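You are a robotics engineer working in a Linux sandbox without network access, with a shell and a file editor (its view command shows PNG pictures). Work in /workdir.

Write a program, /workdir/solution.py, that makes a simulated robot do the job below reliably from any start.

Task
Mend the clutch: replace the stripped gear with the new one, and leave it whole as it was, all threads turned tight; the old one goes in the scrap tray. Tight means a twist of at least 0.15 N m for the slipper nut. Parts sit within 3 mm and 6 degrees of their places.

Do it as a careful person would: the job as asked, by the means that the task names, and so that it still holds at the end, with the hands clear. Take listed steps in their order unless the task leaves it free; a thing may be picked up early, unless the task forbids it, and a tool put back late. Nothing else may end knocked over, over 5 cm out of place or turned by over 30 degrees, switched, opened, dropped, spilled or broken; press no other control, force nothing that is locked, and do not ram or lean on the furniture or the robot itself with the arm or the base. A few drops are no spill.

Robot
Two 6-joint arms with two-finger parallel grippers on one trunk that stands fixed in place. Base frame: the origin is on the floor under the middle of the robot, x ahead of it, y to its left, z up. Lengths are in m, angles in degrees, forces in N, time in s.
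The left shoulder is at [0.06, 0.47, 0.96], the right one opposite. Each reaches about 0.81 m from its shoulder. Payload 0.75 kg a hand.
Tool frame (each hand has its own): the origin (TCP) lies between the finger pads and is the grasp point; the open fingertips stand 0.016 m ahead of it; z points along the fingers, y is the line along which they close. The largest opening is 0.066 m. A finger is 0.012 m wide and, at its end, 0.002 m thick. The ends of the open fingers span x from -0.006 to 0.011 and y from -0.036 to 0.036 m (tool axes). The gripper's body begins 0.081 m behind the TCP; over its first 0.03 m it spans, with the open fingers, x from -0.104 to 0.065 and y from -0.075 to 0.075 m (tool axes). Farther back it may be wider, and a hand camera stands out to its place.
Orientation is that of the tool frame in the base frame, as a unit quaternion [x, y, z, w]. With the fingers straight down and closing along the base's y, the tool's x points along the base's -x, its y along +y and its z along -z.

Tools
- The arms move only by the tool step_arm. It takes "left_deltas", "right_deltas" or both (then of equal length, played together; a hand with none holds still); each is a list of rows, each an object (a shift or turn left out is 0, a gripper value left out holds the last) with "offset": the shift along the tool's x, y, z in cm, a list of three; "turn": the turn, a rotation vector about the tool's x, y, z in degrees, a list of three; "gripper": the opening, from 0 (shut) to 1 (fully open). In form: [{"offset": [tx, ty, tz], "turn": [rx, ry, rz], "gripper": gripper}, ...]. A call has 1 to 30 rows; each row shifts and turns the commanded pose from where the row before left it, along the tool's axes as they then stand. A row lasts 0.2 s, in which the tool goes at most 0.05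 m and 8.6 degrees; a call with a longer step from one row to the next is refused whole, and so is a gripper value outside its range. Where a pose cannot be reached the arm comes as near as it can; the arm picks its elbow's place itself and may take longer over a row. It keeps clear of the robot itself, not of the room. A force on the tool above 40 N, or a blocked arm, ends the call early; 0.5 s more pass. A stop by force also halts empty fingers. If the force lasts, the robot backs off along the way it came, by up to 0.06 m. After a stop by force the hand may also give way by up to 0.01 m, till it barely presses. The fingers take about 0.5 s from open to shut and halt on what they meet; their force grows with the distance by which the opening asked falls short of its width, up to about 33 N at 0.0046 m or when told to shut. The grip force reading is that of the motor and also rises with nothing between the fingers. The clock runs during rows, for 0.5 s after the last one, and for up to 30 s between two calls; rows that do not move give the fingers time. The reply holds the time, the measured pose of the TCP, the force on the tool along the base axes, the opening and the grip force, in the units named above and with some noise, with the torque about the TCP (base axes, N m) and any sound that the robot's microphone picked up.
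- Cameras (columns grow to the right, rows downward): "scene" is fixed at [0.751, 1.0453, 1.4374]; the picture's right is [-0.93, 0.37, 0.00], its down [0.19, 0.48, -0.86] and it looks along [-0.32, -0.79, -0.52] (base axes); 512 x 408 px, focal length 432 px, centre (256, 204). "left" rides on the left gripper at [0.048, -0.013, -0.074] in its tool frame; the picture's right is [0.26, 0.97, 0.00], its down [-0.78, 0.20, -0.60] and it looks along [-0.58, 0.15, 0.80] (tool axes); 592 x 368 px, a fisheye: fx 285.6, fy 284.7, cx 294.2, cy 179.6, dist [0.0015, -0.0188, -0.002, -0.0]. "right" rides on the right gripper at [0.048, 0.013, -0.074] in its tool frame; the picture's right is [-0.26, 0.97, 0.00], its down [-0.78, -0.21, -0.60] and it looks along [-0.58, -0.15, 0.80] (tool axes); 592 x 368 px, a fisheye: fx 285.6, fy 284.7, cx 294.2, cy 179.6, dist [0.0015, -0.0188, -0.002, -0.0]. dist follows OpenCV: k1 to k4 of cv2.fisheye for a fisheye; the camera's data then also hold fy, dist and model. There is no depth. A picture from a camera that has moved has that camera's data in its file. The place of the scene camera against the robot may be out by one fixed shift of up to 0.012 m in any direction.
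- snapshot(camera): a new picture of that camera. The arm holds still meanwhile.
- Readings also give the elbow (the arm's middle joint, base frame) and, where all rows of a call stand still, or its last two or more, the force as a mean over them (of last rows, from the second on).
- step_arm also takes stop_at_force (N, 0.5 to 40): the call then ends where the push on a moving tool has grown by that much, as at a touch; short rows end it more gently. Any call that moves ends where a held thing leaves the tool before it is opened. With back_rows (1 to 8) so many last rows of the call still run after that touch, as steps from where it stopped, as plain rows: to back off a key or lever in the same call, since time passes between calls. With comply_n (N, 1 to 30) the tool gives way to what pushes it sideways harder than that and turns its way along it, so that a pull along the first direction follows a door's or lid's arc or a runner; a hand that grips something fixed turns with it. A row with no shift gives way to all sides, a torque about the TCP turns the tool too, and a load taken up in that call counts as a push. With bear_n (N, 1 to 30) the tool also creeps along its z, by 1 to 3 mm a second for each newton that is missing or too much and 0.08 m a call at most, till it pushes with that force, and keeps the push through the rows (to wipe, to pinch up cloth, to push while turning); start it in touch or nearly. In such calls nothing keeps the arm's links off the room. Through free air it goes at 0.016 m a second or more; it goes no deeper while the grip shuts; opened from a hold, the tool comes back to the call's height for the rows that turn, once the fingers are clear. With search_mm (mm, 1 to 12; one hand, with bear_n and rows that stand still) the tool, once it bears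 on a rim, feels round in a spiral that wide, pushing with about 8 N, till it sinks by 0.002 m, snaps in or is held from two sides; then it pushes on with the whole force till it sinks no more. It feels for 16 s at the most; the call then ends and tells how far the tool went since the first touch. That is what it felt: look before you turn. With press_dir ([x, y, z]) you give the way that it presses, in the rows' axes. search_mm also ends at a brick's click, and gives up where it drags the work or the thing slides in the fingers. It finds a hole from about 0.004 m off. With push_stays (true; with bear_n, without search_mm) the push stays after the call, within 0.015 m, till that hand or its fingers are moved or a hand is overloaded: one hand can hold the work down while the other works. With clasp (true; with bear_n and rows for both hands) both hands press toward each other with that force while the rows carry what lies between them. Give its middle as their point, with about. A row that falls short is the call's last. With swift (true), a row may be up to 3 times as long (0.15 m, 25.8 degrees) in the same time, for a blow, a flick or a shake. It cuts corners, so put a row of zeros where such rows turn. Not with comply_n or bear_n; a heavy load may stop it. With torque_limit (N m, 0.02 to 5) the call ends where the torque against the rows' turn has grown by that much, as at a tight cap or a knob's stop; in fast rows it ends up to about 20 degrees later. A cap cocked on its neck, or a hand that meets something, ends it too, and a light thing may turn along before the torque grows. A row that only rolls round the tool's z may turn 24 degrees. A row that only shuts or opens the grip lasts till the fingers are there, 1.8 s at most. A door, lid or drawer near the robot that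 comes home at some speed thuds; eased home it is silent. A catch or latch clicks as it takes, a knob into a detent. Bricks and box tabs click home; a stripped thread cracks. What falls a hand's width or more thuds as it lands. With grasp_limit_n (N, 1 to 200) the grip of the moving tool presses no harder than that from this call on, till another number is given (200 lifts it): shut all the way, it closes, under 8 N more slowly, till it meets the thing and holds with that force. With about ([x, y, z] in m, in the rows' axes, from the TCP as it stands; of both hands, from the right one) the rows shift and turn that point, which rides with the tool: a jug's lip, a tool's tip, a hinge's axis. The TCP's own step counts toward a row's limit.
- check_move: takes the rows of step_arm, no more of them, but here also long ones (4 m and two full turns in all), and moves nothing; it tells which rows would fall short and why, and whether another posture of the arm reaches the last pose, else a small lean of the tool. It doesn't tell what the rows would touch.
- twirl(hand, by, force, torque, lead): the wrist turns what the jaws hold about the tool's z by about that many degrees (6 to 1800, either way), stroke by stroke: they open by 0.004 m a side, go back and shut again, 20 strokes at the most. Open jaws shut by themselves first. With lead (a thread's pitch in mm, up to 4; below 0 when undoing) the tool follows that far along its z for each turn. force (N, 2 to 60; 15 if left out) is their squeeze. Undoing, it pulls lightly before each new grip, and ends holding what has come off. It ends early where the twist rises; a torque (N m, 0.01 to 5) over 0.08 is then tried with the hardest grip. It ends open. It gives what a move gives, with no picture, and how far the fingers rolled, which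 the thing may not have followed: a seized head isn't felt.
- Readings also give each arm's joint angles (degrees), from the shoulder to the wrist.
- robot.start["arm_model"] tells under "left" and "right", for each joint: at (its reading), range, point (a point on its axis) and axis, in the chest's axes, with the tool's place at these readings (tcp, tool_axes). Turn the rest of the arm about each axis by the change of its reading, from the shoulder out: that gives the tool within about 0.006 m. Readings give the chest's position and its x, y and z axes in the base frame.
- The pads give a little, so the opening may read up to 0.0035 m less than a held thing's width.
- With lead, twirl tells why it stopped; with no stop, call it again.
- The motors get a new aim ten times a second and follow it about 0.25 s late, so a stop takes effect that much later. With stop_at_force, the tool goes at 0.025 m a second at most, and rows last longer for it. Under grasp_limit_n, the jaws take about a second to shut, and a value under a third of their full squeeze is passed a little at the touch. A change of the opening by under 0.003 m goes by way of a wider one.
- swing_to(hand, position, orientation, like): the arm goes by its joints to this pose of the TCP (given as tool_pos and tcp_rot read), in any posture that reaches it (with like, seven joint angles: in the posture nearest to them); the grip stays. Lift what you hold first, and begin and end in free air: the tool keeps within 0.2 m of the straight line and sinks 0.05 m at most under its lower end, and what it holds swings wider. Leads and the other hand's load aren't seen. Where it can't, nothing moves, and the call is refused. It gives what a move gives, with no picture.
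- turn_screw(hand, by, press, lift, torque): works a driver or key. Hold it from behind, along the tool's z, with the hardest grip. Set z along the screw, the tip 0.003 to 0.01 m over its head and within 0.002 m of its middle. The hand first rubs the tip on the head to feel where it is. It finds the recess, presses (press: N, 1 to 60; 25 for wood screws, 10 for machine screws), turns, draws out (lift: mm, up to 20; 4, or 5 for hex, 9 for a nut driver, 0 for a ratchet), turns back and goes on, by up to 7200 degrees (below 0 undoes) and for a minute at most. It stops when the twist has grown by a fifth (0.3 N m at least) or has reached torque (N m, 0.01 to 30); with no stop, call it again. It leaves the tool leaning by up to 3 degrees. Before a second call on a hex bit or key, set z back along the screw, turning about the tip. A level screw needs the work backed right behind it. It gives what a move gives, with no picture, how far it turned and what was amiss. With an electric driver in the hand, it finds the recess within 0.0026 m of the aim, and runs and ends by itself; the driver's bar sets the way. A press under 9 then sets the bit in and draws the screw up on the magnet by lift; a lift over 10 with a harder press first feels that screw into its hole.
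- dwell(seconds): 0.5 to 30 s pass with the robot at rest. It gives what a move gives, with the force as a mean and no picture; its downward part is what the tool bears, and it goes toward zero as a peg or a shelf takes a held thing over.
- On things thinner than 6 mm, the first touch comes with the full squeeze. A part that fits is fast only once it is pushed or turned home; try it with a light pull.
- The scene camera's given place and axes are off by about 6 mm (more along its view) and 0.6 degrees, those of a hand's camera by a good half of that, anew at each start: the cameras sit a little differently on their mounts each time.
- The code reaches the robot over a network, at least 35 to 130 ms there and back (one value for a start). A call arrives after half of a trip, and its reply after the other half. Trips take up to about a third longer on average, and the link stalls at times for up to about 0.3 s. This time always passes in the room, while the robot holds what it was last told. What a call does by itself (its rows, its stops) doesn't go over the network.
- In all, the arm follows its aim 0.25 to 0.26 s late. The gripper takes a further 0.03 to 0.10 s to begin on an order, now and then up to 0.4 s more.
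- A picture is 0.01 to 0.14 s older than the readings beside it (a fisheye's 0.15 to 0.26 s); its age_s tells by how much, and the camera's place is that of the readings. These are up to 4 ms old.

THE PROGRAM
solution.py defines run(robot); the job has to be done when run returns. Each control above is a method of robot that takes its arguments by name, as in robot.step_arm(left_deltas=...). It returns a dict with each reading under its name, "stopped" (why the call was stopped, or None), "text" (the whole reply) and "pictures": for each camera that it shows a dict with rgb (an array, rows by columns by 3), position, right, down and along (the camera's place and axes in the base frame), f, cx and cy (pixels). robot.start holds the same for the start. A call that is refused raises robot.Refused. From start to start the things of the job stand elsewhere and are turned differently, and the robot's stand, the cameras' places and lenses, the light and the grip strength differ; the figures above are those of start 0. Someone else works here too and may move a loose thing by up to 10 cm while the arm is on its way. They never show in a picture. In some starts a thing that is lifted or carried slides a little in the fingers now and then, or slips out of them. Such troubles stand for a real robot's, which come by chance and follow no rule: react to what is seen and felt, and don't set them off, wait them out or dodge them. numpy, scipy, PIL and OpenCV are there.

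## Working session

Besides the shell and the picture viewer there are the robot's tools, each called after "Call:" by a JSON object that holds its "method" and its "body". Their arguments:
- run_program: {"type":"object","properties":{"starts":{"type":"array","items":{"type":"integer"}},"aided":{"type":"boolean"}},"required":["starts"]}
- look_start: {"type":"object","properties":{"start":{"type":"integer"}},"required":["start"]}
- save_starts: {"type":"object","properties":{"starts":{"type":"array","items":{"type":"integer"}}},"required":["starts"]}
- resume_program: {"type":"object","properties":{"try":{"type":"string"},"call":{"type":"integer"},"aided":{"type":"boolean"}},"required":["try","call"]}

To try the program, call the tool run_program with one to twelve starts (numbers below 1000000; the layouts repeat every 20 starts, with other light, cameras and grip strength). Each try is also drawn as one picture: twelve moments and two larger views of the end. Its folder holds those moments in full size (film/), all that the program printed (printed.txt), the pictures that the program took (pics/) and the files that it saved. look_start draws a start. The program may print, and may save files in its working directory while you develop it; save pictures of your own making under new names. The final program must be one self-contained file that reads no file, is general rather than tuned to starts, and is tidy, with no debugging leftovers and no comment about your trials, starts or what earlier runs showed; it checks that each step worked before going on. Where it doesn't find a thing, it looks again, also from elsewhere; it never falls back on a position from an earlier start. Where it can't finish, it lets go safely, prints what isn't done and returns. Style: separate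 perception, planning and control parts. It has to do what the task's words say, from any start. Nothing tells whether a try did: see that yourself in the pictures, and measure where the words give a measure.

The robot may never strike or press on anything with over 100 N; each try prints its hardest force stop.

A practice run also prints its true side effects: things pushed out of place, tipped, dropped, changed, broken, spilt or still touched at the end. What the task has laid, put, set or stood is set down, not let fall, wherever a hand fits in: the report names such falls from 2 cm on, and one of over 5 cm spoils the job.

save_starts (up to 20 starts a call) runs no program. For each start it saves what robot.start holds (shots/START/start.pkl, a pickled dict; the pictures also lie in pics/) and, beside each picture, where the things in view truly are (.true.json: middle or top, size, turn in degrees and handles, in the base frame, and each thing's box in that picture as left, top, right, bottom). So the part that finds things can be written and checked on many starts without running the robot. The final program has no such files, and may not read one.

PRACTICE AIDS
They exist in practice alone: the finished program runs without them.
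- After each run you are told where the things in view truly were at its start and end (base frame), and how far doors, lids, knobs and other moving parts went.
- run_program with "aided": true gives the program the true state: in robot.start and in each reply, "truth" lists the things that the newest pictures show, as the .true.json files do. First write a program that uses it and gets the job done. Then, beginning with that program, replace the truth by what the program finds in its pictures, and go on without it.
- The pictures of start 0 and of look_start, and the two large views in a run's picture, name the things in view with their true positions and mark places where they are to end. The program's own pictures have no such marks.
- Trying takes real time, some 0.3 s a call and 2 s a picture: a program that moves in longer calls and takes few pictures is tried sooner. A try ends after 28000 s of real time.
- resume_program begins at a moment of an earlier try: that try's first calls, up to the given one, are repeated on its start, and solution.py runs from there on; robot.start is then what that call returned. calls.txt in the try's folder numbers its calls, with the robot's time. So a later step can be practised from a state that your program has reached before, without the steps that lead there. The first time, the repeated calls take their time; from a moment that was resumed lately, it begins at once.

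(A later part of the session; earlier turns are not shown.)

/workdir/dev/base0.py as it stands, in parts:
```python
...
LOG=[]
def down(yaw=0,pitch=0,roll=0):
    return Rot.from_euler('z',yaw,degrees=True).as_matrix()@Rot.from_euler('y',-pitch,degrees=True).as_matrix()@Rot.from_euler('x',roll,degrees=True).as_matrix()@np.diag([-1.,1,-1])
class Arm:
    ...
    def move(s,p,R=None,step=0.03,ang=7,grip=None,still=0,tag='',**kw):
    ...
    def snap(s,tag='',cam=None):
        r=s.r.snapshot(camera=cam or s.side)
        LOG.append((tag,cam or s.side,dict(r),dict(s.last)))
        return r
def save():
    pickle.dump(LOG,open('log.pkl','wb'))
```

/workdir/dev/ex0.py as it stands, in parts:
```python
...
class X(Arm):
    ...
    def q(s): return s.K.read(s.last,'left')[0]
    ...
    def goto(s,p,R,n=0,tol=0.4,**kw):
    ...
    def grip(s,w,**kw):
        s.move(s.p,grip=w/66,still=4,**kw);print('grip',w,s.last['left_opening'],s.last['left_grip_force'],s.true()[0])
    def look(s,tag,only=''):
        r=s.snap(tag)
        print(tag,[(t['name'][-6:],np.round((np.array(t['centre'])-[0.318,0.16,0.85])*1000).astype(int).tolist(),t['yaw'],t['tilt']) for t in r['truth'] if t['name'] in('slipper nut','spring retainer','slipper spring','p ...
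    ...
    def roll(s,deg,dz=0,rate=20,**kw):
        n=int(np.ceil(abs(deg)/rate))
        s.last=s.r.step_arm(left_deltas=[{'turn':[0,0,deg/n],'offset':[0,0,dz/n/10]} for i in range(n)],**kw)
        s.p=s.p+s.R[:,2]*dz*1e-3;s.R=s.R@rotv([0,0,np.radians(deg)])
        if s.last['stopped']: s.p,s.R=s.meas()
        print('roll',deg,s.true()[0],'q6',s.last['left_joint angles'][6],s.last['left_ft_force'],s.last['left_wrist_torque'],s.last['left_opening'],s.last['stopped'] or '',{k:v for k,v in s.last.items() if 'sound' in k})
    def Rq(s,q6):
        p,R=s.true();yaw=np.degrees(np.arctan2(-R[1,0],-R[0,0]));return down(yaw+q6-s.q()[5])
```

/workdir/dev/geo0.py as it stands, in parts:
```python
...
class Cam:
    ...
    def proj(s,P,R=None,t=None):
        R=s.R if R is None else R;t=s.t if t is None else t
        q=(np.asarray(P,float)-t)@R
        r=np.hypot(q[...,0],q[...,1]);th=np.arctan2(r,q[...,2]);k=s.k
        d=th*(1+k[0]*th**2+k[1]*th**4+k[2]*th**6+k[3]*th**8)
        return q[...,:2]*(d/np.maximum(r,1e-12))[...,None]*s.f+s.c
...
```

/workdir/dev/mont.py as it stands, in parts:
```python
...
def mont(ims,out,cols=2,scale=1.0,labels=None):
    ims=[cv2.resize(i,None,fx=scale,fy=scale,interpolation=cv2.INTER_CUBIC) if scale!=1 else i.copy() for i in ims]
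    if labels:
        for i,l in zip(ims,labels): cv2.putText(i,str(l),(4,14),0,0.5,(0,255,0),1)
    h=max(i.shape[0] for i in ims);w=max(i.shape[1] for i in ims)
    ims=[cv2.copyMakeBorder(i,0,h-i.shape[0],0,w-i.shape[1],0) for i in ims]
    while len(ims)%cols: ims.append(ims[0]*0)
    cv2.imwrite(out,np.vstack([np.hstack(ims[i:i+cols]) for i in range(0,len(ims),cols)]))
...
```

```bash
cd /workdir; D=$(ls -d runs/* | tail -1); echo $D; grep . $D/printed.txt | grep -v "^goto\|^grip\|^roll -" | cut -c1-200| sed 's/  */ /g'
```

```text
runs/010_start0
roll 320 [ -0.04 -0.54 125.43] q6 -159.5 [1.5, -1.2, 1.2] [-0.06, 0.05, 0.08] 0.0242 {}
tw [('er nut', [0, 0, 113], 56.0, 0), ('earbox', [10, 0, 56], -90.0, 0)]
roll 320 [ -1.13 0.37 125.52] q6 -159.5 [-0.4, -0.9, 3.6] [0.07, 0.08, 0.12] 0.0247 {}
tw [('er nut', [0, 0, 112], 96.0, 0), ('earbox', [10, 0, 56], -90.0, 0)]
roll 320 [ 0.33 -0.75 125. ] q6 -159.3 [-1.0, 2.1, -0.1] [-0.12, 0.04, 0.1] 0.0244 {}
tw [('er nut', [0, 0, 111], 144.0, 0), ('earbox', [10, 0, 56], -90.0, 0)]
roll 320 [ -0.47 0.08 123.81] q6 -159.2 [-1.0, 0.4, -0.4] [-0.03, -0.05, 0.14] 0.0247 {}
tw [('er nut', [0, 0, 110], -176.0, 0), ('earbox', [10, 0, 56], -90.0, 0)]
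roll 320 [ 0.62 -0.84 123.49] q6 -159.2 [-0.5, -0.5, 1.1] [0.02, 0.11, 0.08] 0.025 {}
tw [('er nut', [0, 0, 110], -135.0, 0), ('earbox', [10, 0, 56], -90.0, 0)]
roll 320 [ -0.1 -0.42 122.4 ] q6 -159.2 [-1.8, 0.9, 0.7] [0.14, 0.14, 0.11] 0.0242 {}
tw [('er nut', [0, 0, 109], -93.0, 0), ('earbox', [10, 0, 56], -90.0, 0)]
roll 8 [ -0.26 -0.56 122.52] q6 152.3 [-3.0, 1.6, -0.4] [-0.05, -0.11, 0.12] 0.025 {}
roll 8 [ -0.26 -0.54 122.41] q6 144.2 [-1.0, 1.4, 0.4] [-0.06, -0.1, 0.12] 0.025 {}
roll 8 [ -0.25 -0.55 122.42] q6 136.2 [-1.3, 0.8, 0.8] [-0.03, -0.09, 0.15] 0.025 {}
roll 8 [ -0.36 -0.55 122.41] q6 128.1 [-2.2, 1.0, 0.0] [-0.06, -0.16, 0.12] 0.025 {}
tw [('er nut', [0, 0, 109], -125.0, 0), ('earbox', [10, 0, 56], -90.0, 0)]
roll 8 [ -0.37 -0.55 122.41] q6 120.4 [-1.6, 0.3, 1.0] [-0.07, -0.04, 0.09] 0.025 {}
roll 8 [ -0.36 -0.56 122.32] q6 112.3 [-1.5, 1.9, 0.6] [-0.11, -0.11, 0.12] 0.025 {}
roll 8 [ -0.37 -0.56 122.31] q6 104.3 [-1.9, 2.0, 2.7] [-0.09, -0.07, 0.08] 0.025 {}
roll 8 [ -0.36 -0.56 122.31] q6 96.2 [-1.5, 0.6, 1.3] [-0.11, -0.03, 0.11] 0.025 {}
tw [('er nut', [0, 0, 109], -157.0, 0), ('earbox', [10, 0, 56], -90.0, 0)]
roll 8 [ -0.46 -0.45 122.31] q6 88.3 [-0.9, 1.4, 0.9] [-0.05, -0.1, 0.12] 0.025 {}
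roll 8 [ -0.45 -0.46 122.22] q6 80.3 [-2.6, 2.3, 0.6] [-0.1, -0.12, 0.11] 0.025 {}
roll 8 [ -0.47 -0.46 122.21] q6 72.3 [-1.8, 2.1, 1.0] [-0.12, -0.02, 0.09] 0.025 {}
roll 8 [ -0.47 -0.33 122.21] q6 64.2 [-3.8, 4.1, -0.4] [-0.14, -0.05, 0.11] 0.025 {}
tw [('er nut', [0, 0, 108], 171.0, 0), ('earbox', [10, 0, 56], -90.0, 0)]
roll 8 [ -0.46 -0.36 122.23] q6 56.1 [-1.0, 1.3, 1.0] [-0.15, 0.0, 0.11] 0.025 {}
roll 8 [ -0.47 -0.35 122.22] q6 48.5 [-1.1, 1.4, 0.5] [-0.1, 0.03, 0.13] 0.025 {}
roll 8 [ -0.47 -0.24 122.12] q6 40.4 [-1.2, 1.2, 1.3] [-0.13, 0.05, 0.09] 0.025 {}
roll 8 [ -0.47 -0.24 122.13] q6 32.3 [-1.1, 1.1, -0.3] [-0.11, -0.02, 0.1] 0.0247 {}
tw [('er nut', [0, 0, 108], 139.0, 0), ('earbox', [10, 0, 56], -90.0, 0)]
roll 8 [ -0.48 -0.23 122.12] q6 24.3 [-1.3, 1.0, 3.0] [-0.06, 0.09, 0.13] 0.0247 {}
roll 8 [ -0.38 -0.23 122.02] q6 16.3 [-0.4, 0.1, 3.1] [-0.02, 0.19, 0.13] 0.0247 {}
roll 8 [ -0.38 -0.16 122.02] q6 8.4 [-0.2, 1.5, 3.2] [0.02, 0.12, 0.14] 0.0247 {}
roll 8 [ -0.36 -0.15 122.02] q6 0.3 [-1.6, 1.0, 3.5] [0.06, -0.05, 0.09] 0.0247 {}
tw [('er nut', [0, 0, 108], 107.0, 0), ('earbox', [10, 0, 56], -90.0, 0)]
roll 8 [ -0.28 -0.15 122.01] q6 -7.6 [-0.9, -0.1, 1.1] [0.07, -0.02, 0.12] 0.0247 {}
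roll 8 [ -0.37 -0.15 121.73] q6 -15.6 [-2.2, 1.0, -0.1] [-0.04, -0.08, 0.14] 0.0247 {}
roll 8 [ -0.37 -0.16 121.73] q6 -23.8 [-1.1, 0.6, 0.6] [-0.01, 0.09, 0.13] 0.0247 {}
roll 8 [ -0.38 -0.15 121.72] q6 -31.8 [-0.6, -0.3, 0.3] [-0.01, 0.09, 0.11] 0.0247 {}
tw [('er nut', [0, 0, 108], 74.0, 0), ('earbox', [10, 0, 56], -90.0, 0)]
roll 8 [ -0.28 -0.15 121.73] q6 -39.6 [-0.1, 0.5, 3.5] [0.12, 0.23, 0.12] 0.0247 {}
roll 8 [ -0.27 -0.16 121.64] q6 -47.6 [-0.5, -0.1, 3.1] [0.13, 0.22, 0.1] 0.0247 {}
roll 8 [ -0.16 -0.16 121.63] q6 -55.7 [-0.4, 0.2, 3.0] [0.06, 0.02, 0.07] 0.0247 {}
roll 8 [ -0.16 -0.17 121.64] q6 -63.7 [-1.0, 1.2, 2.0] [0.06, 0.07, 0.12] 0.0247 {}
tw [('er nut', [0, 0, 108], 42.0, 0), ('earbox', [10, 0, 56], -90.0, 0)]
roll 8 [ -0.16 -0.16 121.63] q6 -71.6 [-2.4, 2.0, 2.1] [-0.01, 0.0, 0.13] 0.0247 {}
roll 8 [ -0.17 -0.26 121.54] q6 -79.5 [-0.9, 2.3, 3.0] [0.05, 0.09, 0.1] 0.0247 {}
roll 8 [ -0.07 -0.25 121.53] q6 -87.4 [-1.3, 2.0, 1.3] [0.11, 0.07, 0.08] 0.0247 {}
roll 8 [ -0.06 -0.26 121.53] q6 -95.8 [-1.1, 0.6, 2.7] [0.03, 0.04, 0.1] 0.0247 {}
tw [('er nut', [0, 0, 108], 10.0, 0), ('earbox', [10, 0, 56], -90.0, 0)]
roll 8 [ -0.08 -0.25 121.52] q6 -103.9 [-0.3, 1.1, 3.2] [0.09, 0.08, 0.12] 0.0247 {}
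roll 8 [ 0.01 -0.35 121.42] q6 -111.6 [-1.4, 1.2, 5.0] [0.07, 0.07, 0.1] 0.0247 {}
roll 8 [ 0.03 -0.35 121.43] q6 -119.6 [-0.8, 1.0, 4.6] [0.03, 0.14, 0.1] 0.0247 {}
roll 8 [ 0.02 -0.46 121.41] q6 -127.5 [-1.8, 2.1, 4.6] [0.06, 0.1, 0.12] 0.0247 {}
tw [('er nut', [0, 0, 108], -22.0, 0), ('earbox', [10, 0, 56], -90.0, 0)]
tw [('er nut', [0, 0, 108], -22.0, 0), ('earbox', [10, 0, 56], -90.0, 0)]
end [('w gear', [87, -169, 4], 28.0, 0), (' plate', [0, 0, 75], -10.0, 0), ('spring', [0, 1, 88], -11.0, 0), ('tainer', [0, 0, 99], -10.0, 0), ('er nut', [0, 0, 108], -22.0, 0), ('d gear', [0, 0, 65],
```

```bash
cd /workdir; tail -1 runs/010_start0/calls.txt; cat dev/base0.py dev/geo0.py dev/ex0.py > solution.py; cat >> solution.py <<'E'
def run(robot):
  try:
    LOG.append(('start','left',dict(robot.start),dict(robot.start)))
    L=X(robot)
    L.roll(L.q()[5]-60)
    L.goto([0,0,120],L.Rq(60),12)
    L.grip(0,grasp_limit_n=200)
    L.roll(48,dz=3)
    for k in range(24):
        L.roll(3)
        if k%3==2: L.look('tw','nut')
    L.grip(40)
    L.look('end','nut')
  finally:
    save();print('\n'*3000)
E
```

```text
623 707.4 s snapshot
```

Call:
{"method": "resume_program", "body": {"try": "010_start0", "call": 622, "aided": true}}

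```text
start 0: the program ran to its end; ended at 737 s after 40 calls; force stops 0; side effects: none; picture: runs/011_start0/film.png
truly, at the start (base frame, m): new gear middle [0.405, -0.009, 0.854], turned 28.0 degrees; pressure plate middle [0.318, 0.16, 0.925], turned -90.0 degrees; slipper spring middle [0.318, 0.16, 0.938], turned -90.0 degrees; slipper nut middle [0.318, 0.16, 0.958], turned -90.0 degrees; stripped gear middle [0.318, 0.16, 0.915], turned -90.0 degrees; scrap tray top [0.288, -0.122, 0.854], turned -76.0 degrees; steering wheel middle [0.516, 0.306, 1.002], turned to 0.0 degrees (shut 0.0, open 35.0); steering trim knob middle [0.557, 0.318, 1.043], turned to -0.0 degrees (shut -90.0, open 90.0); transmitter power switch middle [0.557, 0.367, 1.042], slid to 0.0 (shut 0.0, open 0.008); radio transmitter middle [0.56, 0.332, 0.966], turned -90.0 degrees; throttle trigger middle [0.56, 0.359, 0.951], turned to -0.0 degrees (shut 0.0, open 24.0); gearbox middle [0.328, 0.16, 0.906], turned -90.0 degrees; yellow-ringed spare front wheel middle [0.51, 0.2, 0.867], turned -90.0 degrees; clutch leaflet middle [0.335, 0.569, 0.983], turned -92.0 degrees; truing lever middle [0.576, 0.053, 1.005], turned to -0.0 degrees (shut 0.0, open 28.0); truer arbor middle [0.583, 0.03, 0.92], turned to -0.0 degrees (shut 0.0, open 360.0)
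truly, at the end (base frame, m): new gear middle [0.405, -0.009, 0.854], turned 28.0 degrees; pressure plate middle [0.318, 0.16, 0.925], turned -11.0 degrees; slipper spring middle [0.318, 0.16, 0.938], turned -11.0 degrees; slipper nut middle [0.318, 0.16, 0.958], turned -94.0 degrees; stripped gear middle [0.318, 0.16, 0.915], turned -88.0 degrees; scrap tray top [0.288, -0.122, 0.854], turned -76.0 degrees; gearbox middle [0.328, 0.16, 0.906], turned -91.0 degrees; yellow-ringed spare front wheel middle [0.51, 0.2, 0.867], turned -90.0 degrees; steering wheel middle [0.516, 0.306, 1.002], turned to 0.0 degrees (shut 0.0, open 35.0); truer switch middle [0.544, 0.104, 0.89], slid to 0.0 (shut 0.0, open 0.012); truing lever middle [0.576, 0.053, 1.005], turned to -0.0 degrees (shut 0.0, open 28.0); radio transmitter middle [0.56, 0.332, 0.966], turned -90.0 degrees; steering trim knob middle [0.557, 0.318, 1.043], turned to -0.0 degrees (shut -90.0, open 90.0); truer arbor middle [0.583, 0.03, 0.92], turned to -0.0 degrees (shut 0.0, open 360.0); scrap tray middle [0.288, -0.122, 0.86], turned -76.0 degrees; throttle trigger middle [0.56, 0.359, 0.951], turned to -0.0 degrees (shut 0.0, open 24.0)
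truly, parts that move: steering wheel turns from 0 (shut) to 35 (open) degrees: 0 at the start, 0 to 0 on the way, 0 at the end; steering trim knob turns from -90 (shut) to 90 (open) degrees: -0 at the start, -0 to -0 on the way, -0 at the end; transmitter power switch slides from 0 (shut) to 8 (open) mm: 0 at the start, 0 to 0 on the way, 0 at the end; throttle trigger turns from 0 (shut) to 24 (open) degrees: -0 at the start, -0 to -0 on the way, -0 at the end; truing lever turns from 0 (shut) to 28 (open) degrees: -0 at the start, -0 to -0 on the way, -0 at the end; truer arbor turns from 0 (shut) to 360 (open) degrees: -0 at the start, -0 to -0 on the way, -0 at the end; truer switch slides from 0 (shut) to 12 (open) mm: 0 at the start, 0 to 0 on the way, 0 at the end
```

```bash
cd /workdir; D=$(ls -d runs/* | tail -1); echo $D; grep . $D/printed.txt | grep -v "^goto\|^grip\|^roll -" | cut -c1-200| sed 's/  */ /g'
```

```text
runs/011_start0
roll 48 [ -0.33 -0.45 119.79] q6 13.5 [-1.4, -1.3, 2.9] [-0.04, -0.01, 0.48] 0.0242 {}
roll 3 [ -0.31 -0.44 119.79] q6 10.3 [-1.2, -0.8, 4.2] [0.03, -0.1, 0.46] 0.0242 {}
roll 3 [ -0.51 -0.24 119.8 ] q6 7.4 [-1.4, -1.2, 4.3] [-0.02, 0.0, 0.49] 0.0242 {}
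roll 3 [ -0.71 -0.14 119.78] q6 4.2 [-1.5, -0.5, 5.3] [0.07, -0.19, 0.48] 0.0242 {}
tw [('er nut', [0, 0, 108], -72.0, 0), ('earbox', [10, 0, 56], -90.0, 0)]
roll 3 [ -0.9 0.45 119.7 ] q6 1.1 [-0.6, 0.1, 3.8] [0.08, -0.12, 0.46] 0.0244 {}
roll 3 [ -1.09 0.76 119.71] q6 -1.9 [-0.6, 0.3, 6.7] [0.0, -0.07, 0.47] 0.0247 {}
roll 3 [ -1.21 1.17 119.52] q6 -5.0 [-1.5, 0.5, 8.0] [0.01, -0.1, 0.45] 0.0247 {}
tw [('er nut', [0, 0, 108], -73.0, 0), ('earbox', [10, 0, 56], -90.0, 0)]
roll 3 [ -1.47 2.05 119.64] q6 -8.0 [-2.9, 3.1, 7.9] [0.02, -0.09, 0.38] 0.0244 {}
roll 3 [ -1.56 2.57 119.65] q6 -10.9 [-4.0, 4.2, 5.8] [-0.03, -0.1, 0.36] 0.0242 {}
roll 3 [ -1.29 3.27 119.47] q6 -13.8 [-4.2, 4.4, 4.5] [0.01, -0.13, 0.37] 0.0239 {}
tw [('er nut', [0, 0, 108], -74.0, 0), ('earbox', [10, 0, 56], -90.0, 0)]
roll 3 [ -1.48 3.58 119.56] q6 -17.3 [-5.6, 5.7, 6.3] [0.06, -0.2, 0.4] 0.0239 {}
roll 3 [ -1.49 4.12 119.57] q6 -20.1 [-4.8, 5.3, 6.9] [0.07, -0.25, 0.36] 0.0239 {}
roll 3 [ -1.29 4.42 119.69] q6 -22.9 [-3.2, 4.4, 8.6] [0.02, 0.0, 0.33] 0.0237 {}
tw [('er nut', [0, 0, 108], -75.0, 0), ('earbox', [10, 0, 56], -90.0, 0)]
roll 3 [ -1.1 4.81 119.7 ] q6 -25.9 [-3.2, 3.3, 8.0] [0.28, -0.06, 0.51] 0.0234 {}
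roll 3 [ -0.8 4.92 119.68] q6 -28.7 [-2.7, 4.5, 7.0] [0.32, 0.2, 0.58] 0.0234 {}
roll 3 [ -0.57 5.19 119.42] q6 -31.5 [-3.4, 3.1, 8.8] [0.28, 0.13, 0.61] 0.0234 {}
tw [('er nut', [0, 0, 108], -81.0, 0), ('earbox', [10, 0, 56], -90.0, 0)]
roll 3 [ -0.38 5.29 119.4 ] q6 -34.6 [-3.8, 5.5, 4.6] [0.29, -0.12, 0.69] 0.0234 {}
roll 3 [ -0.08 5.4 119.4 ] q6 -37.4 [-3.2, 5.0, 4.8] [0.29, -0.13, 0.71] 0.0234 {}
roll 3 [ 0.21 5.59 119.5 ] q6 -40.4 [-4.1, 5.4, 3.0] [0.24, -0.11, 0.74] 0.0234 {}
tw [('er nut', [0, 0, 108], -89.0, 0), ('earbox', [10, 0, 56], -91.0, 0)]
roll 3 [ 0.59 5.69 119.48] q6 -43.3 [-2.6, 3.6, 5.0] [0.26, -0.17, 0.79] 0.0234 {}
roll 3 [ 0.97 5.5 119.58] q6 -46.2 [-3.7, 5.0, 6.3] [0.24, -0.06, 0.49] 0.0234 {}
roll 3 [ 1.68 6.16 119.32] q6 -50.2 [-0.3, 3.1, 6.8] [0.09, 0.06, 0.34] 0.0224 {}
tw [('er nut', [0, 0, 108], -94.0, 0), ('earbox', [10, 0, 56], -91.0, 0)]
roll 3 [ 2.2 6.68 119.23] q6 -53.1 [-1.1, 4.7, 6.5] [0.04, -0.07, 0.29] 0.0218 {}
roll 3 [ 2.61 7.25 119.64] q6 -56.0 [1.0, 2.0, 7.6] [0.12, 0.06, 0.31] 0.0216 {}
roll 3 [ 3.19 7.56 119.35] q6 -58.7 [0.8, 3.4, 5.6] [0.15, 0.09, 0.37] 0.0213 {}
tw [('er nut', [0, 0, 108], -94.0, 0), ('earbox', [10, 0, 56], -91.0, 0)]
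end [('er nut', [0, 0, 108], -94.0, 0), ('earbox', [10, 0, 56], -91.0, 0)]
```

```bash
cd /workdir
cat dev/base0.py dev/geo0.py > solution.py; cat >> solution.py <<'E'
def run(robot):
  try:
    T={t['name']:t for t in robot.start['truth']}
    c=np.array(T['slipper nut']['centre'])
    L=Arm(robot,'left')
    LOG.append(('start','left',dict(robot.start),dict(robot.start)))
    L.move([L.p[0],L.p[1],1.19]);L.move([0.25,0.19,1.17],down(-30,10),still=2);L.snap('s')
    L.move([0.27,0.15,1.15],down(-70,20),still=2);L.snap('s')
    def view(yaw,pitch,dist,roll=0,aim=(0,0,-0.05)):
        R=down(yaw,pitch,roll)
        cam=np.array([0.048,-0.013,-0.074]);d=np.array([-0.36,0.1,0.93]);d/=np.linalg.norm(d)
        p=c+aim-R@(cam+d*dist)
        L.move(p,R,still=2);L.snap('v')
    view(-70,15,0.24);view(-20,15,0.22);view(30,0,0.2);view(90,0,0.19);view(-40,-10,0.2);view(-130,0,0.19)
    if abs(c[0]-0.318)<0.001 and abs(c[1]-0.06)<0.001:
        R=Arm(robot,'right')
        R.move([0.25,-0.15,1.15],down(60,0));R.move([0.28,-0.08,1.2],down(90,65),still=2)
        for yaw in (-90,-45,0,45,90):
            L.move([0.28,0.15,1.12],down(yaw),still=2);R.last=L.last;R.snap('hand')
  finally:
    save();print('\n'*3000)
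E
```

```text
(no output)
```

Call:
{"method": "run_program", "body": {"starts": [9,1,2,3,14,10], "aided": true}}

```text
start 9: the program ran to its end; ended at 41 s after 29 calls; force stops 0; side effects: none; picture: runs/012_start9/film.png
truly, at the start (base frame, m): new gear middle [0.447, -0.033, 0.854], turned -15.0 degrees; pressure plate middle [0.318, 0.06, 0.925], turned -90.0 degrees; slipper spring middle [0.318, 0.06, 0.938], turned -90.0 degrees; spring retainer middle [0.318, 0.06, 0.949], turned -90.0 degrees; slipper nut middle [0.318, 0.06, 0.958], turned -90.0 degrees; stripped gear middle [0.318, 0.06, 0.915], turned -90.0 degrees; scrap tray top [0.296, -0.202, 0.854], turned -33.0 degrees; steering wheel middle [0.516, 0.206, 1.002], turned to 0.0 degrees (shut 0.0, open 35.0); gearbox middle [0.328, 0.06, 0.906], turned -90.0 degrees; steering trim knob middle [0.557, 0.218, 1.043], turned to -0.0 degrees (shut -90.0, open 90.0); scrap tray middle [0.296, -0.202, 0.86], turned -33.0 degrees; transmitter power switch middle [0.557, 0.267, 1.042], slid to 0.0 (shut 0.0, open 0.008); radio transmitter middle [0.56, 0.232, 0.966], turned -90.0 degrees; yellow-ringed spare front wheel middle [0.51, 0.1, 0.867], turned -90.0 degrees; throttle trigger middle [0.56, 0.259, 0.951], turned to -0.0 degrees (shut 0.0, open 24.0); truing lever middle [0.575, -0.047, 1.005], turned to -0.0 degrees (shut 0.0, open 28.0)
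truly, at the end (base frame, m): new gear middle [0.447, -0.033, 0.854], turned -15.0 degrees; pressure plate middle [0.318, 0.06, 0.925], turned -90.0 degrees; slipper spring middle [0.318, 0.06, 0.938], turned -90.0 degrees; spring retainer middle [0.318, 0.06, 0.949], turned -90.0 degrees; slipper nut middle [0.318, 0.06, 0.958], turned -90.0 degrees; stripped gear middle [0.318, 0.06, 0.915], turned -90.0 degrees; scrap tray top [0.296, -0.202, 0.854], turned -33.0 degrees; gearbox middle [0.328, 0.06, 0.906], turned -90.0 degrees; steering wheel middle [0.516, 0.206, 1.002], turned to 0.0 degrees (shut 0.0, open 35.0); steering trim knob middle [0.557, 0.218, 1.043], turned to -0.0 degrees (shut -90.0, open 90.0); transmitter power switch middle [0.557, 0.267, 1.042], slid to 0.0 (shut 0.0, open 0.008); radio transmitter middle [0.56, 0.232, 0.966], turned -90.0 degrees; yellow-ringed spare front wheel middle [0.51, 0.1, 0.867], turned -90.0 degrees; truing lever middle [0.575, -0.047, 1.005], turned to -0.0 degrees (shut 0.0, open 28.0); scrap tray middle [0.296, -0.202, 0.86], turned -33.0 degrees; truer switch middle [0.544, 0.004, 0.89], slid to 0.0 (shut 0.0, open 0.012)
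truly, parts that move: steering wheel turns from 0 (shut) to 35 (open) degrees: 0 at the start, 0 to 0 on the way, 0 at the end; steering trim knob turns from -90 (shut) to 90 (open) degrees: -0 at the start, -0 to -0 on the way, -0 at the end; transmitter power switch slides from 0 (shut) to 8 (open) mm: 0 at the start, 0 to 0 on the way, 0 at the end; throttle trigger turns from 0 (shut) to 24 (open) degrees: -0 at the start, -0 to -0 on the way, -0 at the end; truing lever turns from 0 (shut) to 28 (open) degrees: -0 at the start, -0 to -0 on the way, -0 at the end; truer switch slides from 0 (shut) to 12 (open) mm: 0 at the start, 0 to 0 on the way, 0 at the end; truer arbor turns from 0 (shut) to 360 (open) degrees: -0 at the start, -0 to -0 on the way, -0 at the end

start 1: the program ran to its end; ended at 24 s after 17 calls; force stops 0; side effects: none; picture: runs/012_start1/film.png
truly, at the start (base frame, m): new gear middle [0.387, 0.051, 0.854], turned 90.0 degrees; pressure plate middle [0.418, 0.16, 0.925], turned -90.0 degrees; slipper nut middle [0.418, 0.16, 0.958], turned -90.0 degrees; stripped gear middle [0.418, 0.16, 0.915], turned -90.0 degrees; scrap tray top [0.463, -0.088, 0.854], turned -56.0 degrees; gearbox middle [0.428, 0.16, 0.906], turned -90.0 degrees; steering wheel middle [0.616, 0.306, 1.002], turned to 0.0 degrees (shut 0.0, open 35.0); steering trim knob middle [0.657, 0.318, 1.043], turned to -0.0 degrees (shut -90.0, open 90.0); transmitter power switch middle [0.657, 0.367, 1.042], slid to 0.0 (shut 0.0, open 0.008); radio transmitter middle [0.66, 0.332, 0.966], turned -90.0 degrees; yellow-ringed spare front wheel middle [0.61, 0.2, 0.867], turned -90.0 degrees
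truly, at the end (base frame, m): new gear middle [0.387, 0.051, 0.854], turned 90.0 degrees; pressure plate middle [0.418, 0.16, 0.925], turned -90.0 degrees; slipper spring middle [0.418, 0.16, 0.938], turned -90.0 degrees; slipper nut middle [0.418, 0.16, 0.958], turned -90.0 degrees; stripped gear middle [0.418, 0.16, 0.915], turned -90.0 degrees; scrap tray top [0.463, -0.088, 0.854], turned -56.0 degrees; gearbox middle [0.428, 0.16, 0.906], turned -90.0 degrees; steering wheel middle [0.616, 0.306, 1.002], turned to 0.0 degrees (shut 0.0, open 35.0); yellow-ringed spare front wheel middle [0.61, 0.2, 0.867], turned -90.0 degrees; truer switch middle [0.644, 0.104, 0.89], slid to 0.0 (shut 0.0, open 0.012); truing lever middle [0.676, 0.053, 1.005], turned to -0.0 degrees (shut 0.0, open 28.0); radio transmitter middle [0.66, 0.332, 0.966], turned -90.0 degrees; scrap tray middle [0.463, -0.088, 0.86], turned -56.0 degrees; truer arbor middle [0.683, 0.03, 0.92], turned to -0.0 degrees (shut 0.0, open 360.0); tyre truer middle [0.7, 0.03, 0.91], turned -90.0 degrees; white-ringed spare front wheel middle [0.8, 0.21, 0.867], turned -90.0 degrees
truly, parts that move: steering wheel turns from 0 (shut) to 35 (open) degrees: 0 at the start, 0 to 0 on the way, 0 at the end; steering trim knob turns from -90 (shut) to 90 (open) degrees: -0 at the start, -0 to -0 on the way, -0 at the end; transmitter power switch slides from 0 (shut) to 8 (open) mm: 0 at the start, 0 to 0 on the way, 0 at the end; truer switch slides from 0 (shut) to 12 (open) mm: 0 at the start, 0 to 0 on the way, 0 at the end; truing lever turns from 0 (shut) to 28 (open) degrees: -0 at the start, -0 to -0 on the way, -0 at the end; truer arbor turns from 0 (shut) to 360 (open) degrees: -0 at the start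, -0 to -0 on the way, -0 at the end; throttle trigger turns from 0 (shut) to 24 (open) degrees: -0 at the start, -0 to -0 on the way, -0 at the end

start 2: the program ran to its end; ended at 25 s after 17 calls; force stops 0; side effects: none; picture: runs/012_start2/film.png
truly, at the start (base frame, m): new gear middle [0.292, 0.009, 0.854], turned 17.0 degrees; pressure plate middle [0.318, 0.16, 0.925], turned -90.0 degrees; slipper spring middle [0.318, 0.16, 0.938], turned -90.0 degrees; spring retainer middle [0.318, 0.16, 0.949], turned -90.0 degrees; slipper nut middle [0.318, 0.16, 0.958], turned -90.0 degrees; stripped gear middle [0.318, 0.16, 0.915], turned -90.0 degrees; scrap tray top [0.293, -0.114, 0.854], turned -68.0 degrees; steering wheel middle [0.516, 0.306, 1.002], turned to 0.0 degrees (shut 0.0, open 35.0); transmitter power switch middle [0.557, 0.367, 1.042], slid to 0.0 (shut 0.0, open 0.008); steering trim knob middle [0.557, 0.318, 1.043], turned to -0.0 degrees (shut -90.0, open 90.0); scrap tray middle [0.293, -0.114, 0.86], turned -68.0 degrees; throttle trigger middle [0.56, 0.359, 0.951], turned to -0.0 degrees (shut 0.0, open 24.0); radio transmitter middle [0.56, 0.332, 0.966], turned -90.0 degrees; gearbox middle [0.328, 0.16, 0.906], turned -90.0 degrees; truing lever middle [0.576, 0.053, 1.005], turned to -0.0 degrees (shut 0.0, open 28.0); yellow-ringed spare front wheel middle [0.51, 0.2, 0.867], turned -90.0 degrees
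truly, at the end (base frame, m): new gear middle [0.292, 0.009, 0.854], turned 17.0 degrees; pressure plate middle [0.318, 0.16, 0.925], turned -90.0 degrees; slipper spring middle [0.318, 0.16, 0.938], turned -90.0 degrees; spring retainer middle [0.318, 0.16, 0.949], turned -90.0 degrees; slipper nut middle [0.318, 0.16, 0.958], turned -90.0 degrees; stripped gear middle [0.318, 0.16, 0.915], turned -90.0 degrees; scrap tray top [0.293, -0.114, 0.854], turned -68.0 degrees; gearbox middle [0.328, 0.16, 0.906], turned -90.0 degrees; yellow-ringed spare front wheel middle [0.51, 0.2, 0.867], turned -90.0 degrees; steering wheel middle [0.516, 0.306, 1.002], turned to 0.0 degrees (shut 0.0, open 35.0); scrap tray middle [0.293, -0.114, 0.86], turned -68.0 degrees; truer switch middle [0.544, 0.104, 0.89], slid to 0.0 (shut 0.0, open 0.012); truing lever middle [0.576, 0.053, 1.005], turned to -0.0 degrees (shut 0.0, open 28.0); steering trim knob middle [0.557, 0.318, 1.043], turned to -0.0 degrees (shut -90.0, open 90.0); radio transmitter middle [0.56, 0.332, 0.966], turned -90.0 degrees; truer arbor middle [0.583, 0.03, 0.92], turned to -0.0 degrees (shut 0.0, open 360.0)
truly, parts that move: steering wheel turns from 0 (shut) to 35 (open) degrees: 0 at the start, 0 to 0 on the way, 0 at the end; transmitter power switch slides from 0 (shut) to 8 (open) mm: 0 at the start, 0 to 0 on the way, 0 at the end; steering trim knob turns from -90 (shut) to 90 (open) degrees: -0 at the start, -0 to -0 on the way, -0 at the end; throttle trigger turns from 0 (shut) to 24 (open) degrees: -0 at the start, -0 to -0 on the way, -0 at the end; truing lever turns from 0 (shut) to 28 (open) degrees: -0 at the start, -0 to -0 on the way, -0 at the end; truer arbor turns from 0 (shut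) to 360 (open) degrees: -0 at the start, -0 to -0 on the way, -0 at the end; truer switch slides from 0 (shut) to 12 (open) mm: 0 at the start, 0 to 0 on the way, 0 at the end

start 3: the program ran to its end; ended at 24 s after 17 calls; force stops 0; side effects: none; picture: runs/012_start3/film.png
truly, at the start (base frame, m): new gear middle [0.452, -0.084, 0.854], turned -144.0 degrees; pressure plate middle [0.368, 0.11, 0.925], turned -90.0 degrees; slipper spring middle [0.368, 0.11, 0.938], turned -90.0 degrees; spring retainer middle [0.368, 0.11, 0.949], turned -90.0 degrees; slipper nut middle [0.368, 0.11, 0.958], turned -90.0 degrees; stripped gear middle [0.368, 0.11, 0.915], turned -90.0 degrees; scrap tray top [0.324, -0.151, 0.854], turned -92.0 degrees; scrap tray middle [0.324, -0.151, 0.86], turned -92.0 degrees; gearbox middle [0.378, 0.11, 0.906], turned -90.0 degrees; steering wheel middle [0.566, 0.256, 1.002], turned to 0.0 degrees (shut 0.0, open 35.0); steering trim knob middle [0.607, 0.268, 1.043], turned to -0.0 degrees (shut -90.0, open 90.0); transmitter power switch middle [0.607, 0.317, 1.042], slid to 0.0 (shut 0.0, open 0.008); truing lever middle [0.626, 0.003, 1.005], turned to -0.0 degrees (shut 0.0, open 28.0); radio transmitter middle [0.61, 0.282, 0.966], turned -90.0 degrees; yellow-ringed spare front wheel middle [0.56, 0.15, 0.867], turned -90.0 degrees; clutch leaflet middle [0.387, 0.512, 0.983], turned -92.0 degrees
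truly, at the end (base frame, m): new gear middle [0.452, -0.084, 0.854], turned -144.0 degrees; pressure plate middle [0.368, 0.11, 0.925], turned -90.0 degrees; slipper spring middle [0.368, 0.11, 0.938], turned -90.0 degrees; spring retainer middle [0.368, 0.11, 0.949], turned -90.0 degrees; slipper nut middle [0.368, 0.11, 0.958], turned -90.0 degrees; stripped gear middle [0.368, 0.11, 0.915], turned -90.0 degrees; scrap tray top [0.324, -0.151, 0.854], turned -92.0 degrees; gearbox middle [0.378, 0.11, 0.906], turned -90.0 degrees; yellow-ringed spare front wheel middle [0.56, 0.15, 0.867], turned -90.0 degrees; steering wheel middle [0.566, 0.256, 1.002], turned to 0.0 degrees (shut 0.0, open 35.0); scrap tray middle [0.324, -0.151, 0.86], turned -92.0 degrees; truer switch middle [0.594, 0.054, 0.89], slid to 0.0 (shut 0.0, open 0.012); truing lever middle [0.626, 0.003, 1.005], turned to -0.0 degrees (shut 0.0, open 28.0); radio transmitter middle [0.61, 0.282, 0.966], turned -90.0 degrees; truer arbor middle [0.633, -0.02, 0.92], turned to -0.0 degrees (shut 0.0, open 360.0); tyre truer middle [0.65, -0.02, 0.91], turned -90.0 degrees
truly, parts that move: steering wheel turns from 0 (shut) to 35 (open) degrees: 0 at the start, 0 to 0 on the way, 0 at the end; steering trim knob turns from -90 (shut) to 90 (open) degrees: -0 at the start, -0 to -0 on the way, -0 at the end; transmitter power switch slides from 0 (shut) to 8 (open) mm: 0 at the start, 0 to 0 on the way, 0 at the end; truing lever turns from 0 (shut) to 28 (open) degrees: -0 at the start, -0 to -0 on the way, -0 at the end; truer arbor turns from 0 (shut) to 360 (open) degrees: -0 at the start, -0 to -0 on the way, -0 at the end; throttle trigger turns from 0 (shut) to 24 (open) degrees: -0 at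 the start, -0 to -0 on the way, -0 at the end; truer switch slides from 0 (shut) to 12 (open) mm: 0 at the start, 0 to 0 on the way, 0 at the end

start 14: the program ran to its end; ended at 26 s after 17 calls; force stops 0; side effects: none; picture: runs/012_start14/film.png
truly, at the start (base frame, m): new gear middle [0.493, 0.197, 0.854], turned -61.0 degrees; pressure plate middle [0.368, 0.26, 0.925], turned -90.0 degrees; slipper nut middle [0.368, 0.26, 0.958], turned -90.0 degrees; stripped gear middle [0.368, 0.26, 0.915], turned -90.0 degrees; scrap tray top [0.379, 0.116, 0.854], turned -104.0 degrees; steering wheel middle [0.566, 0.406, 1.002], turned to 0.0 degrees (shut 0.0, open 35.0); gearbox middle [0.378, 0.26, 0.906], turned -90.0 degrees; steering trim knob middle [0.607, 0.418, 1.043], turned to -0.0 degrees (shut -90.0, open 90.0); transmitter power switch middle [0.607, 0.467, 1.042], slid to 0.0 (shut 0.0, open 0.008); radio transmitter middle [0.61, 0.432, 0.966], turned -90.0 degrees; scrap tray middle [0.379, 0.116, 0.86], turned -104.0 degrees; yellow-ringed spare front wheel middle [0.56, 0.3, 0.867], turned -90.0 degrees
truly, at the end (base frame, m): new gear middle [0.493, 0.197, 0.854], turned -61.0 degrees; pressure plate middle [0.368, 0.26, 0.925], turned -90.0 degrees; slipper spring middle [0.368, 0.26, 0.938], turned -90.0 degrees; slipper nut middle [0.368, 0.26, 0.958], turned -90.0 degrees; stripped gear middle [0.368, 0.26, 0.915], turned -90.0 degrees; scrap tray top [0.379, 0.116, 0.854], turned -104.0 degrees; gearbox middle [0.378, 0.26, 0.906], turned -90.0 degrees; scrap tray middle [0.379, 0.116, 0.86], turned -104.0 degrees; steering wheel middle [0.566, 0.406, 1.002], turned to 0.0 degrees (shut 0.0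, open 35.0); yellow-ringed spare front wheel middle [0.56, 0.3, 0.867], turned -90.0 degrees; truer switch middle [0.594, 0.204, 0.89], slid to 0.0 (shut 0.0, open 0.012); truing lever middle [0.626, 0.153, 1.005], turned to -0.0 degrees (shut 0.0, open 28.0); radio transmitter middle [0.61, 0.432, 0.966], turned -90.0 degrees; truer arbor middle [0.633, 0.13, 0.92], turned to -0.0 degrees (shut 0.0, open 360.0); tyre truer middle [0.65, 0.13, 0.91], turned -90.0 degrees; white-ringed spare front wheel middle [0.75, 0.31, 0.867], turned -90.0 degrees
truly, parts that move: steering wheel turns from 0 (shut) to 35 (open) degrees: 0 at the start, 0 to 0 on the way, 0 at the end; steering trim knob turns from -90 (shut) to 90 (open) degrees: -0 at the start, -0 to -0 on the way, -0 at the end; transmitter power switch slides from 0 (shut) to 8 (open) mm: 0 at the start, 0 to 0 on the way, 0 at the end; truing lever turns from 0 (shut) to 28 (open) degrees: -0 at the start, -0 to -0 on the way, -0 at the end; truer arbor turns from 0 (shut) to 360 (open) degrees: -0 at the start, -0 to -0 on the way, -0 at the end; truer switch slides from 0 (shut) to 12 (open) mm: 0 at the start, 0 to 0 on the way, 0 at the end; throttle trigger turns from 0 (shut) to 24 (open) degrees: -0 at the start, -0 to -0 on the way, -0 at the end

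start 10: the program ran to its end; ended at 24 s after 17 calls; force stops 0; side effects: none; picture: runs/012_start10/film.png
truly, at the start (base frame, m): new gear middle [0.494, -0.09, 0.854], turned 29.0 degrees; pressure plate middle [0.368, 0.11, 0.925], turned -90.0 degrees; slipper nut middle [0.368, 0.11, 0.958], turned -90.0 degrees; stripped gear middle [0.368, 0.11, 0.915], turned -90.0 degrees; scrap tray top [0.376, -0.13, 0.854], turned 100.0 degrees; scrap tray middle [0.376, -0.13, 0.86], turned 100.0 degrees; gearbox middle [0.378, 0.11, 0.906], turned -90.0 degrees; steering wheel middle [0.566, 0.256, 1.002], turned to 0.0 degrees (shut 0.0, open 35.0); steering trim knob middle [0.607, 0.268, 1.043], turned to -0.0 degrees (shut -90.0, open 90.0); transmitter power switch middle [0.607, 0.317, 1.042], slid to 0.0 (shut 0.0, open 0.008); radio transmitter middle [0.61, 0.282, 0.966], turned -90.0 degrees; clutch leaflet middle [0.409, 0.495, 0.983], turned -93.0 degrees; yellow-ringed spare front wheel middle [0.56, 0.15, 0.867], turned -90.0 degrees; throttle trigger middle [0.61, 0.309, 0.951], turned to -0.0 degrees (shut 0.0, open 24.0); truing lever middle [0.626, 0.003, 1.005], turned to -0.0 degrees (shut 0.0, open 28.0); truer switch middle [0.594, 0.054, 0.89], slid to 0.0 (shut 0.0, open 0.012)
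truly, at the end (base frame, m): new gear middle [0.494, -0.09, 0.854], turned 29.0 degrees; pressure plate middle [0.368, 0.11, 0.925], turned -90.0 degrees; slipper spring middle [0.368, 0.11, 0.938], turned -90.0 degrees; slipper nut middle [0.368, 0.11, 0.958], turned -90.0 degrees; stripped gear middle [0.368, 0.11, 0.915], turned -90.0 degrees; scrap tray top [0.376, -0.13, 0.854], turned 100.0 degrees; gearbox middle [0.378, 0.11, 0.906], turned -90.0 degrees; steering wheel middle [0.566, 0.256, 1.002], turned to 0.0 degrees (shut 0.0, open 35.0); yellow-ringed spare front wheel middle [0.56, 0.15, 0.867], turned -90.0 degrees; truer switch middle [0.594, 0.054, 0.89], slid to 0.0 (shut 0.0, open 0.012); scrap tray middle [0.376, -0.13, 0.86], turned 100.0 degrees; steering trim knob middle [0.607, 0.268, 1.043], turned to -0.0 degrees (shut -90.0, open 90.0); truing lever middle [0.626, 0.003, 1.005], turned to -0.0 degrees (shut 0.0, open 28.0); radio transmitter middle [0.61, 0.282, 0.966], turned -90.0 degrees; truer arbor middle [0.633, -0.02, 0.92], turned to -0.0 degrees (shut 0.0, open 360.0); tyre truer middle [0.65, -0.02, 0.91], turned -90.0 degrees
truly, parts that move: steering wheel turns from 0 (shut) to 35 (open) degrees: 0 at the start, 0 to 0 on the way, 0 at the end; steering trim knob turns from -90 (shut) to 90 (open) degrees: -0 at the start, -0 to -0 on the way, -0 at the end; transmitter power switch slides from 0 (shut) to 8 (open) mm: 0 at the start, 0 to 0 on the way, 0 at the end; throttle trigger turns from 0 (shut) to 24 (open) degrees: -0 at the start, -0 to -0 on the way, -0 at the end; truing lever turns from 0 (shut) to 28 (open) degrees: -0 at the start, -0 to -0 on the way, -0 at the end; truer switch slides from 0 (shut) to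 12 (open) mm: 0 at the start, 0 to 0 on the way, 0 at the end; truer arbor turns from 0 (shut) to 360 (open) degrees: -0 at the start, -0 to -0 on the way, -0 at the end
```

```bash
cd /workdir; cat > /tmp/t.py <<'E'
import sys;sys.path.insert(0,'dev')
from geo0 import *;from mont import mont
L=pickle.load(open('runs/012_start9/log.pkl','rb'))
ims=[]
for l in [l for l in L if l[0]=='hand'][::2]:
    c=Cam(l[2]['pictures']['right']);p=np.array(l[3]['left_tool_pos'])
    X,Z=np.meshgrid(np.arange(-0.14,0.16,0.0006),np.arange(0.26,-0.04,-0.0006))
    uv=c.proj(np.stack([X,X*0,Z],-1)+p).astype(np.float32)
    im=cv2.remap(c.rgb,uv[...,0],uv[...,1],cv2.INTER_CUBIC)[...,::-1];im=(255*(im/255.)**0.6).astype(np.uint8).copy()
    for g in np.arange(-0.1,0.26,0.05):
        cv2.line(im,(int((g+0.14)/0.0006),0),(int((g+0.14)/0.0006),500),(0,255,0));cv2.line(im,(0,int((0.26-g)/0.0006)),(500,int((0.26-g)/0.0006)),(0,255,0))
    ims.append(im)
mont(ims,'/tmp/a.png',3)
E
python3 /tmp/t.py
```

```text
(no output)
```

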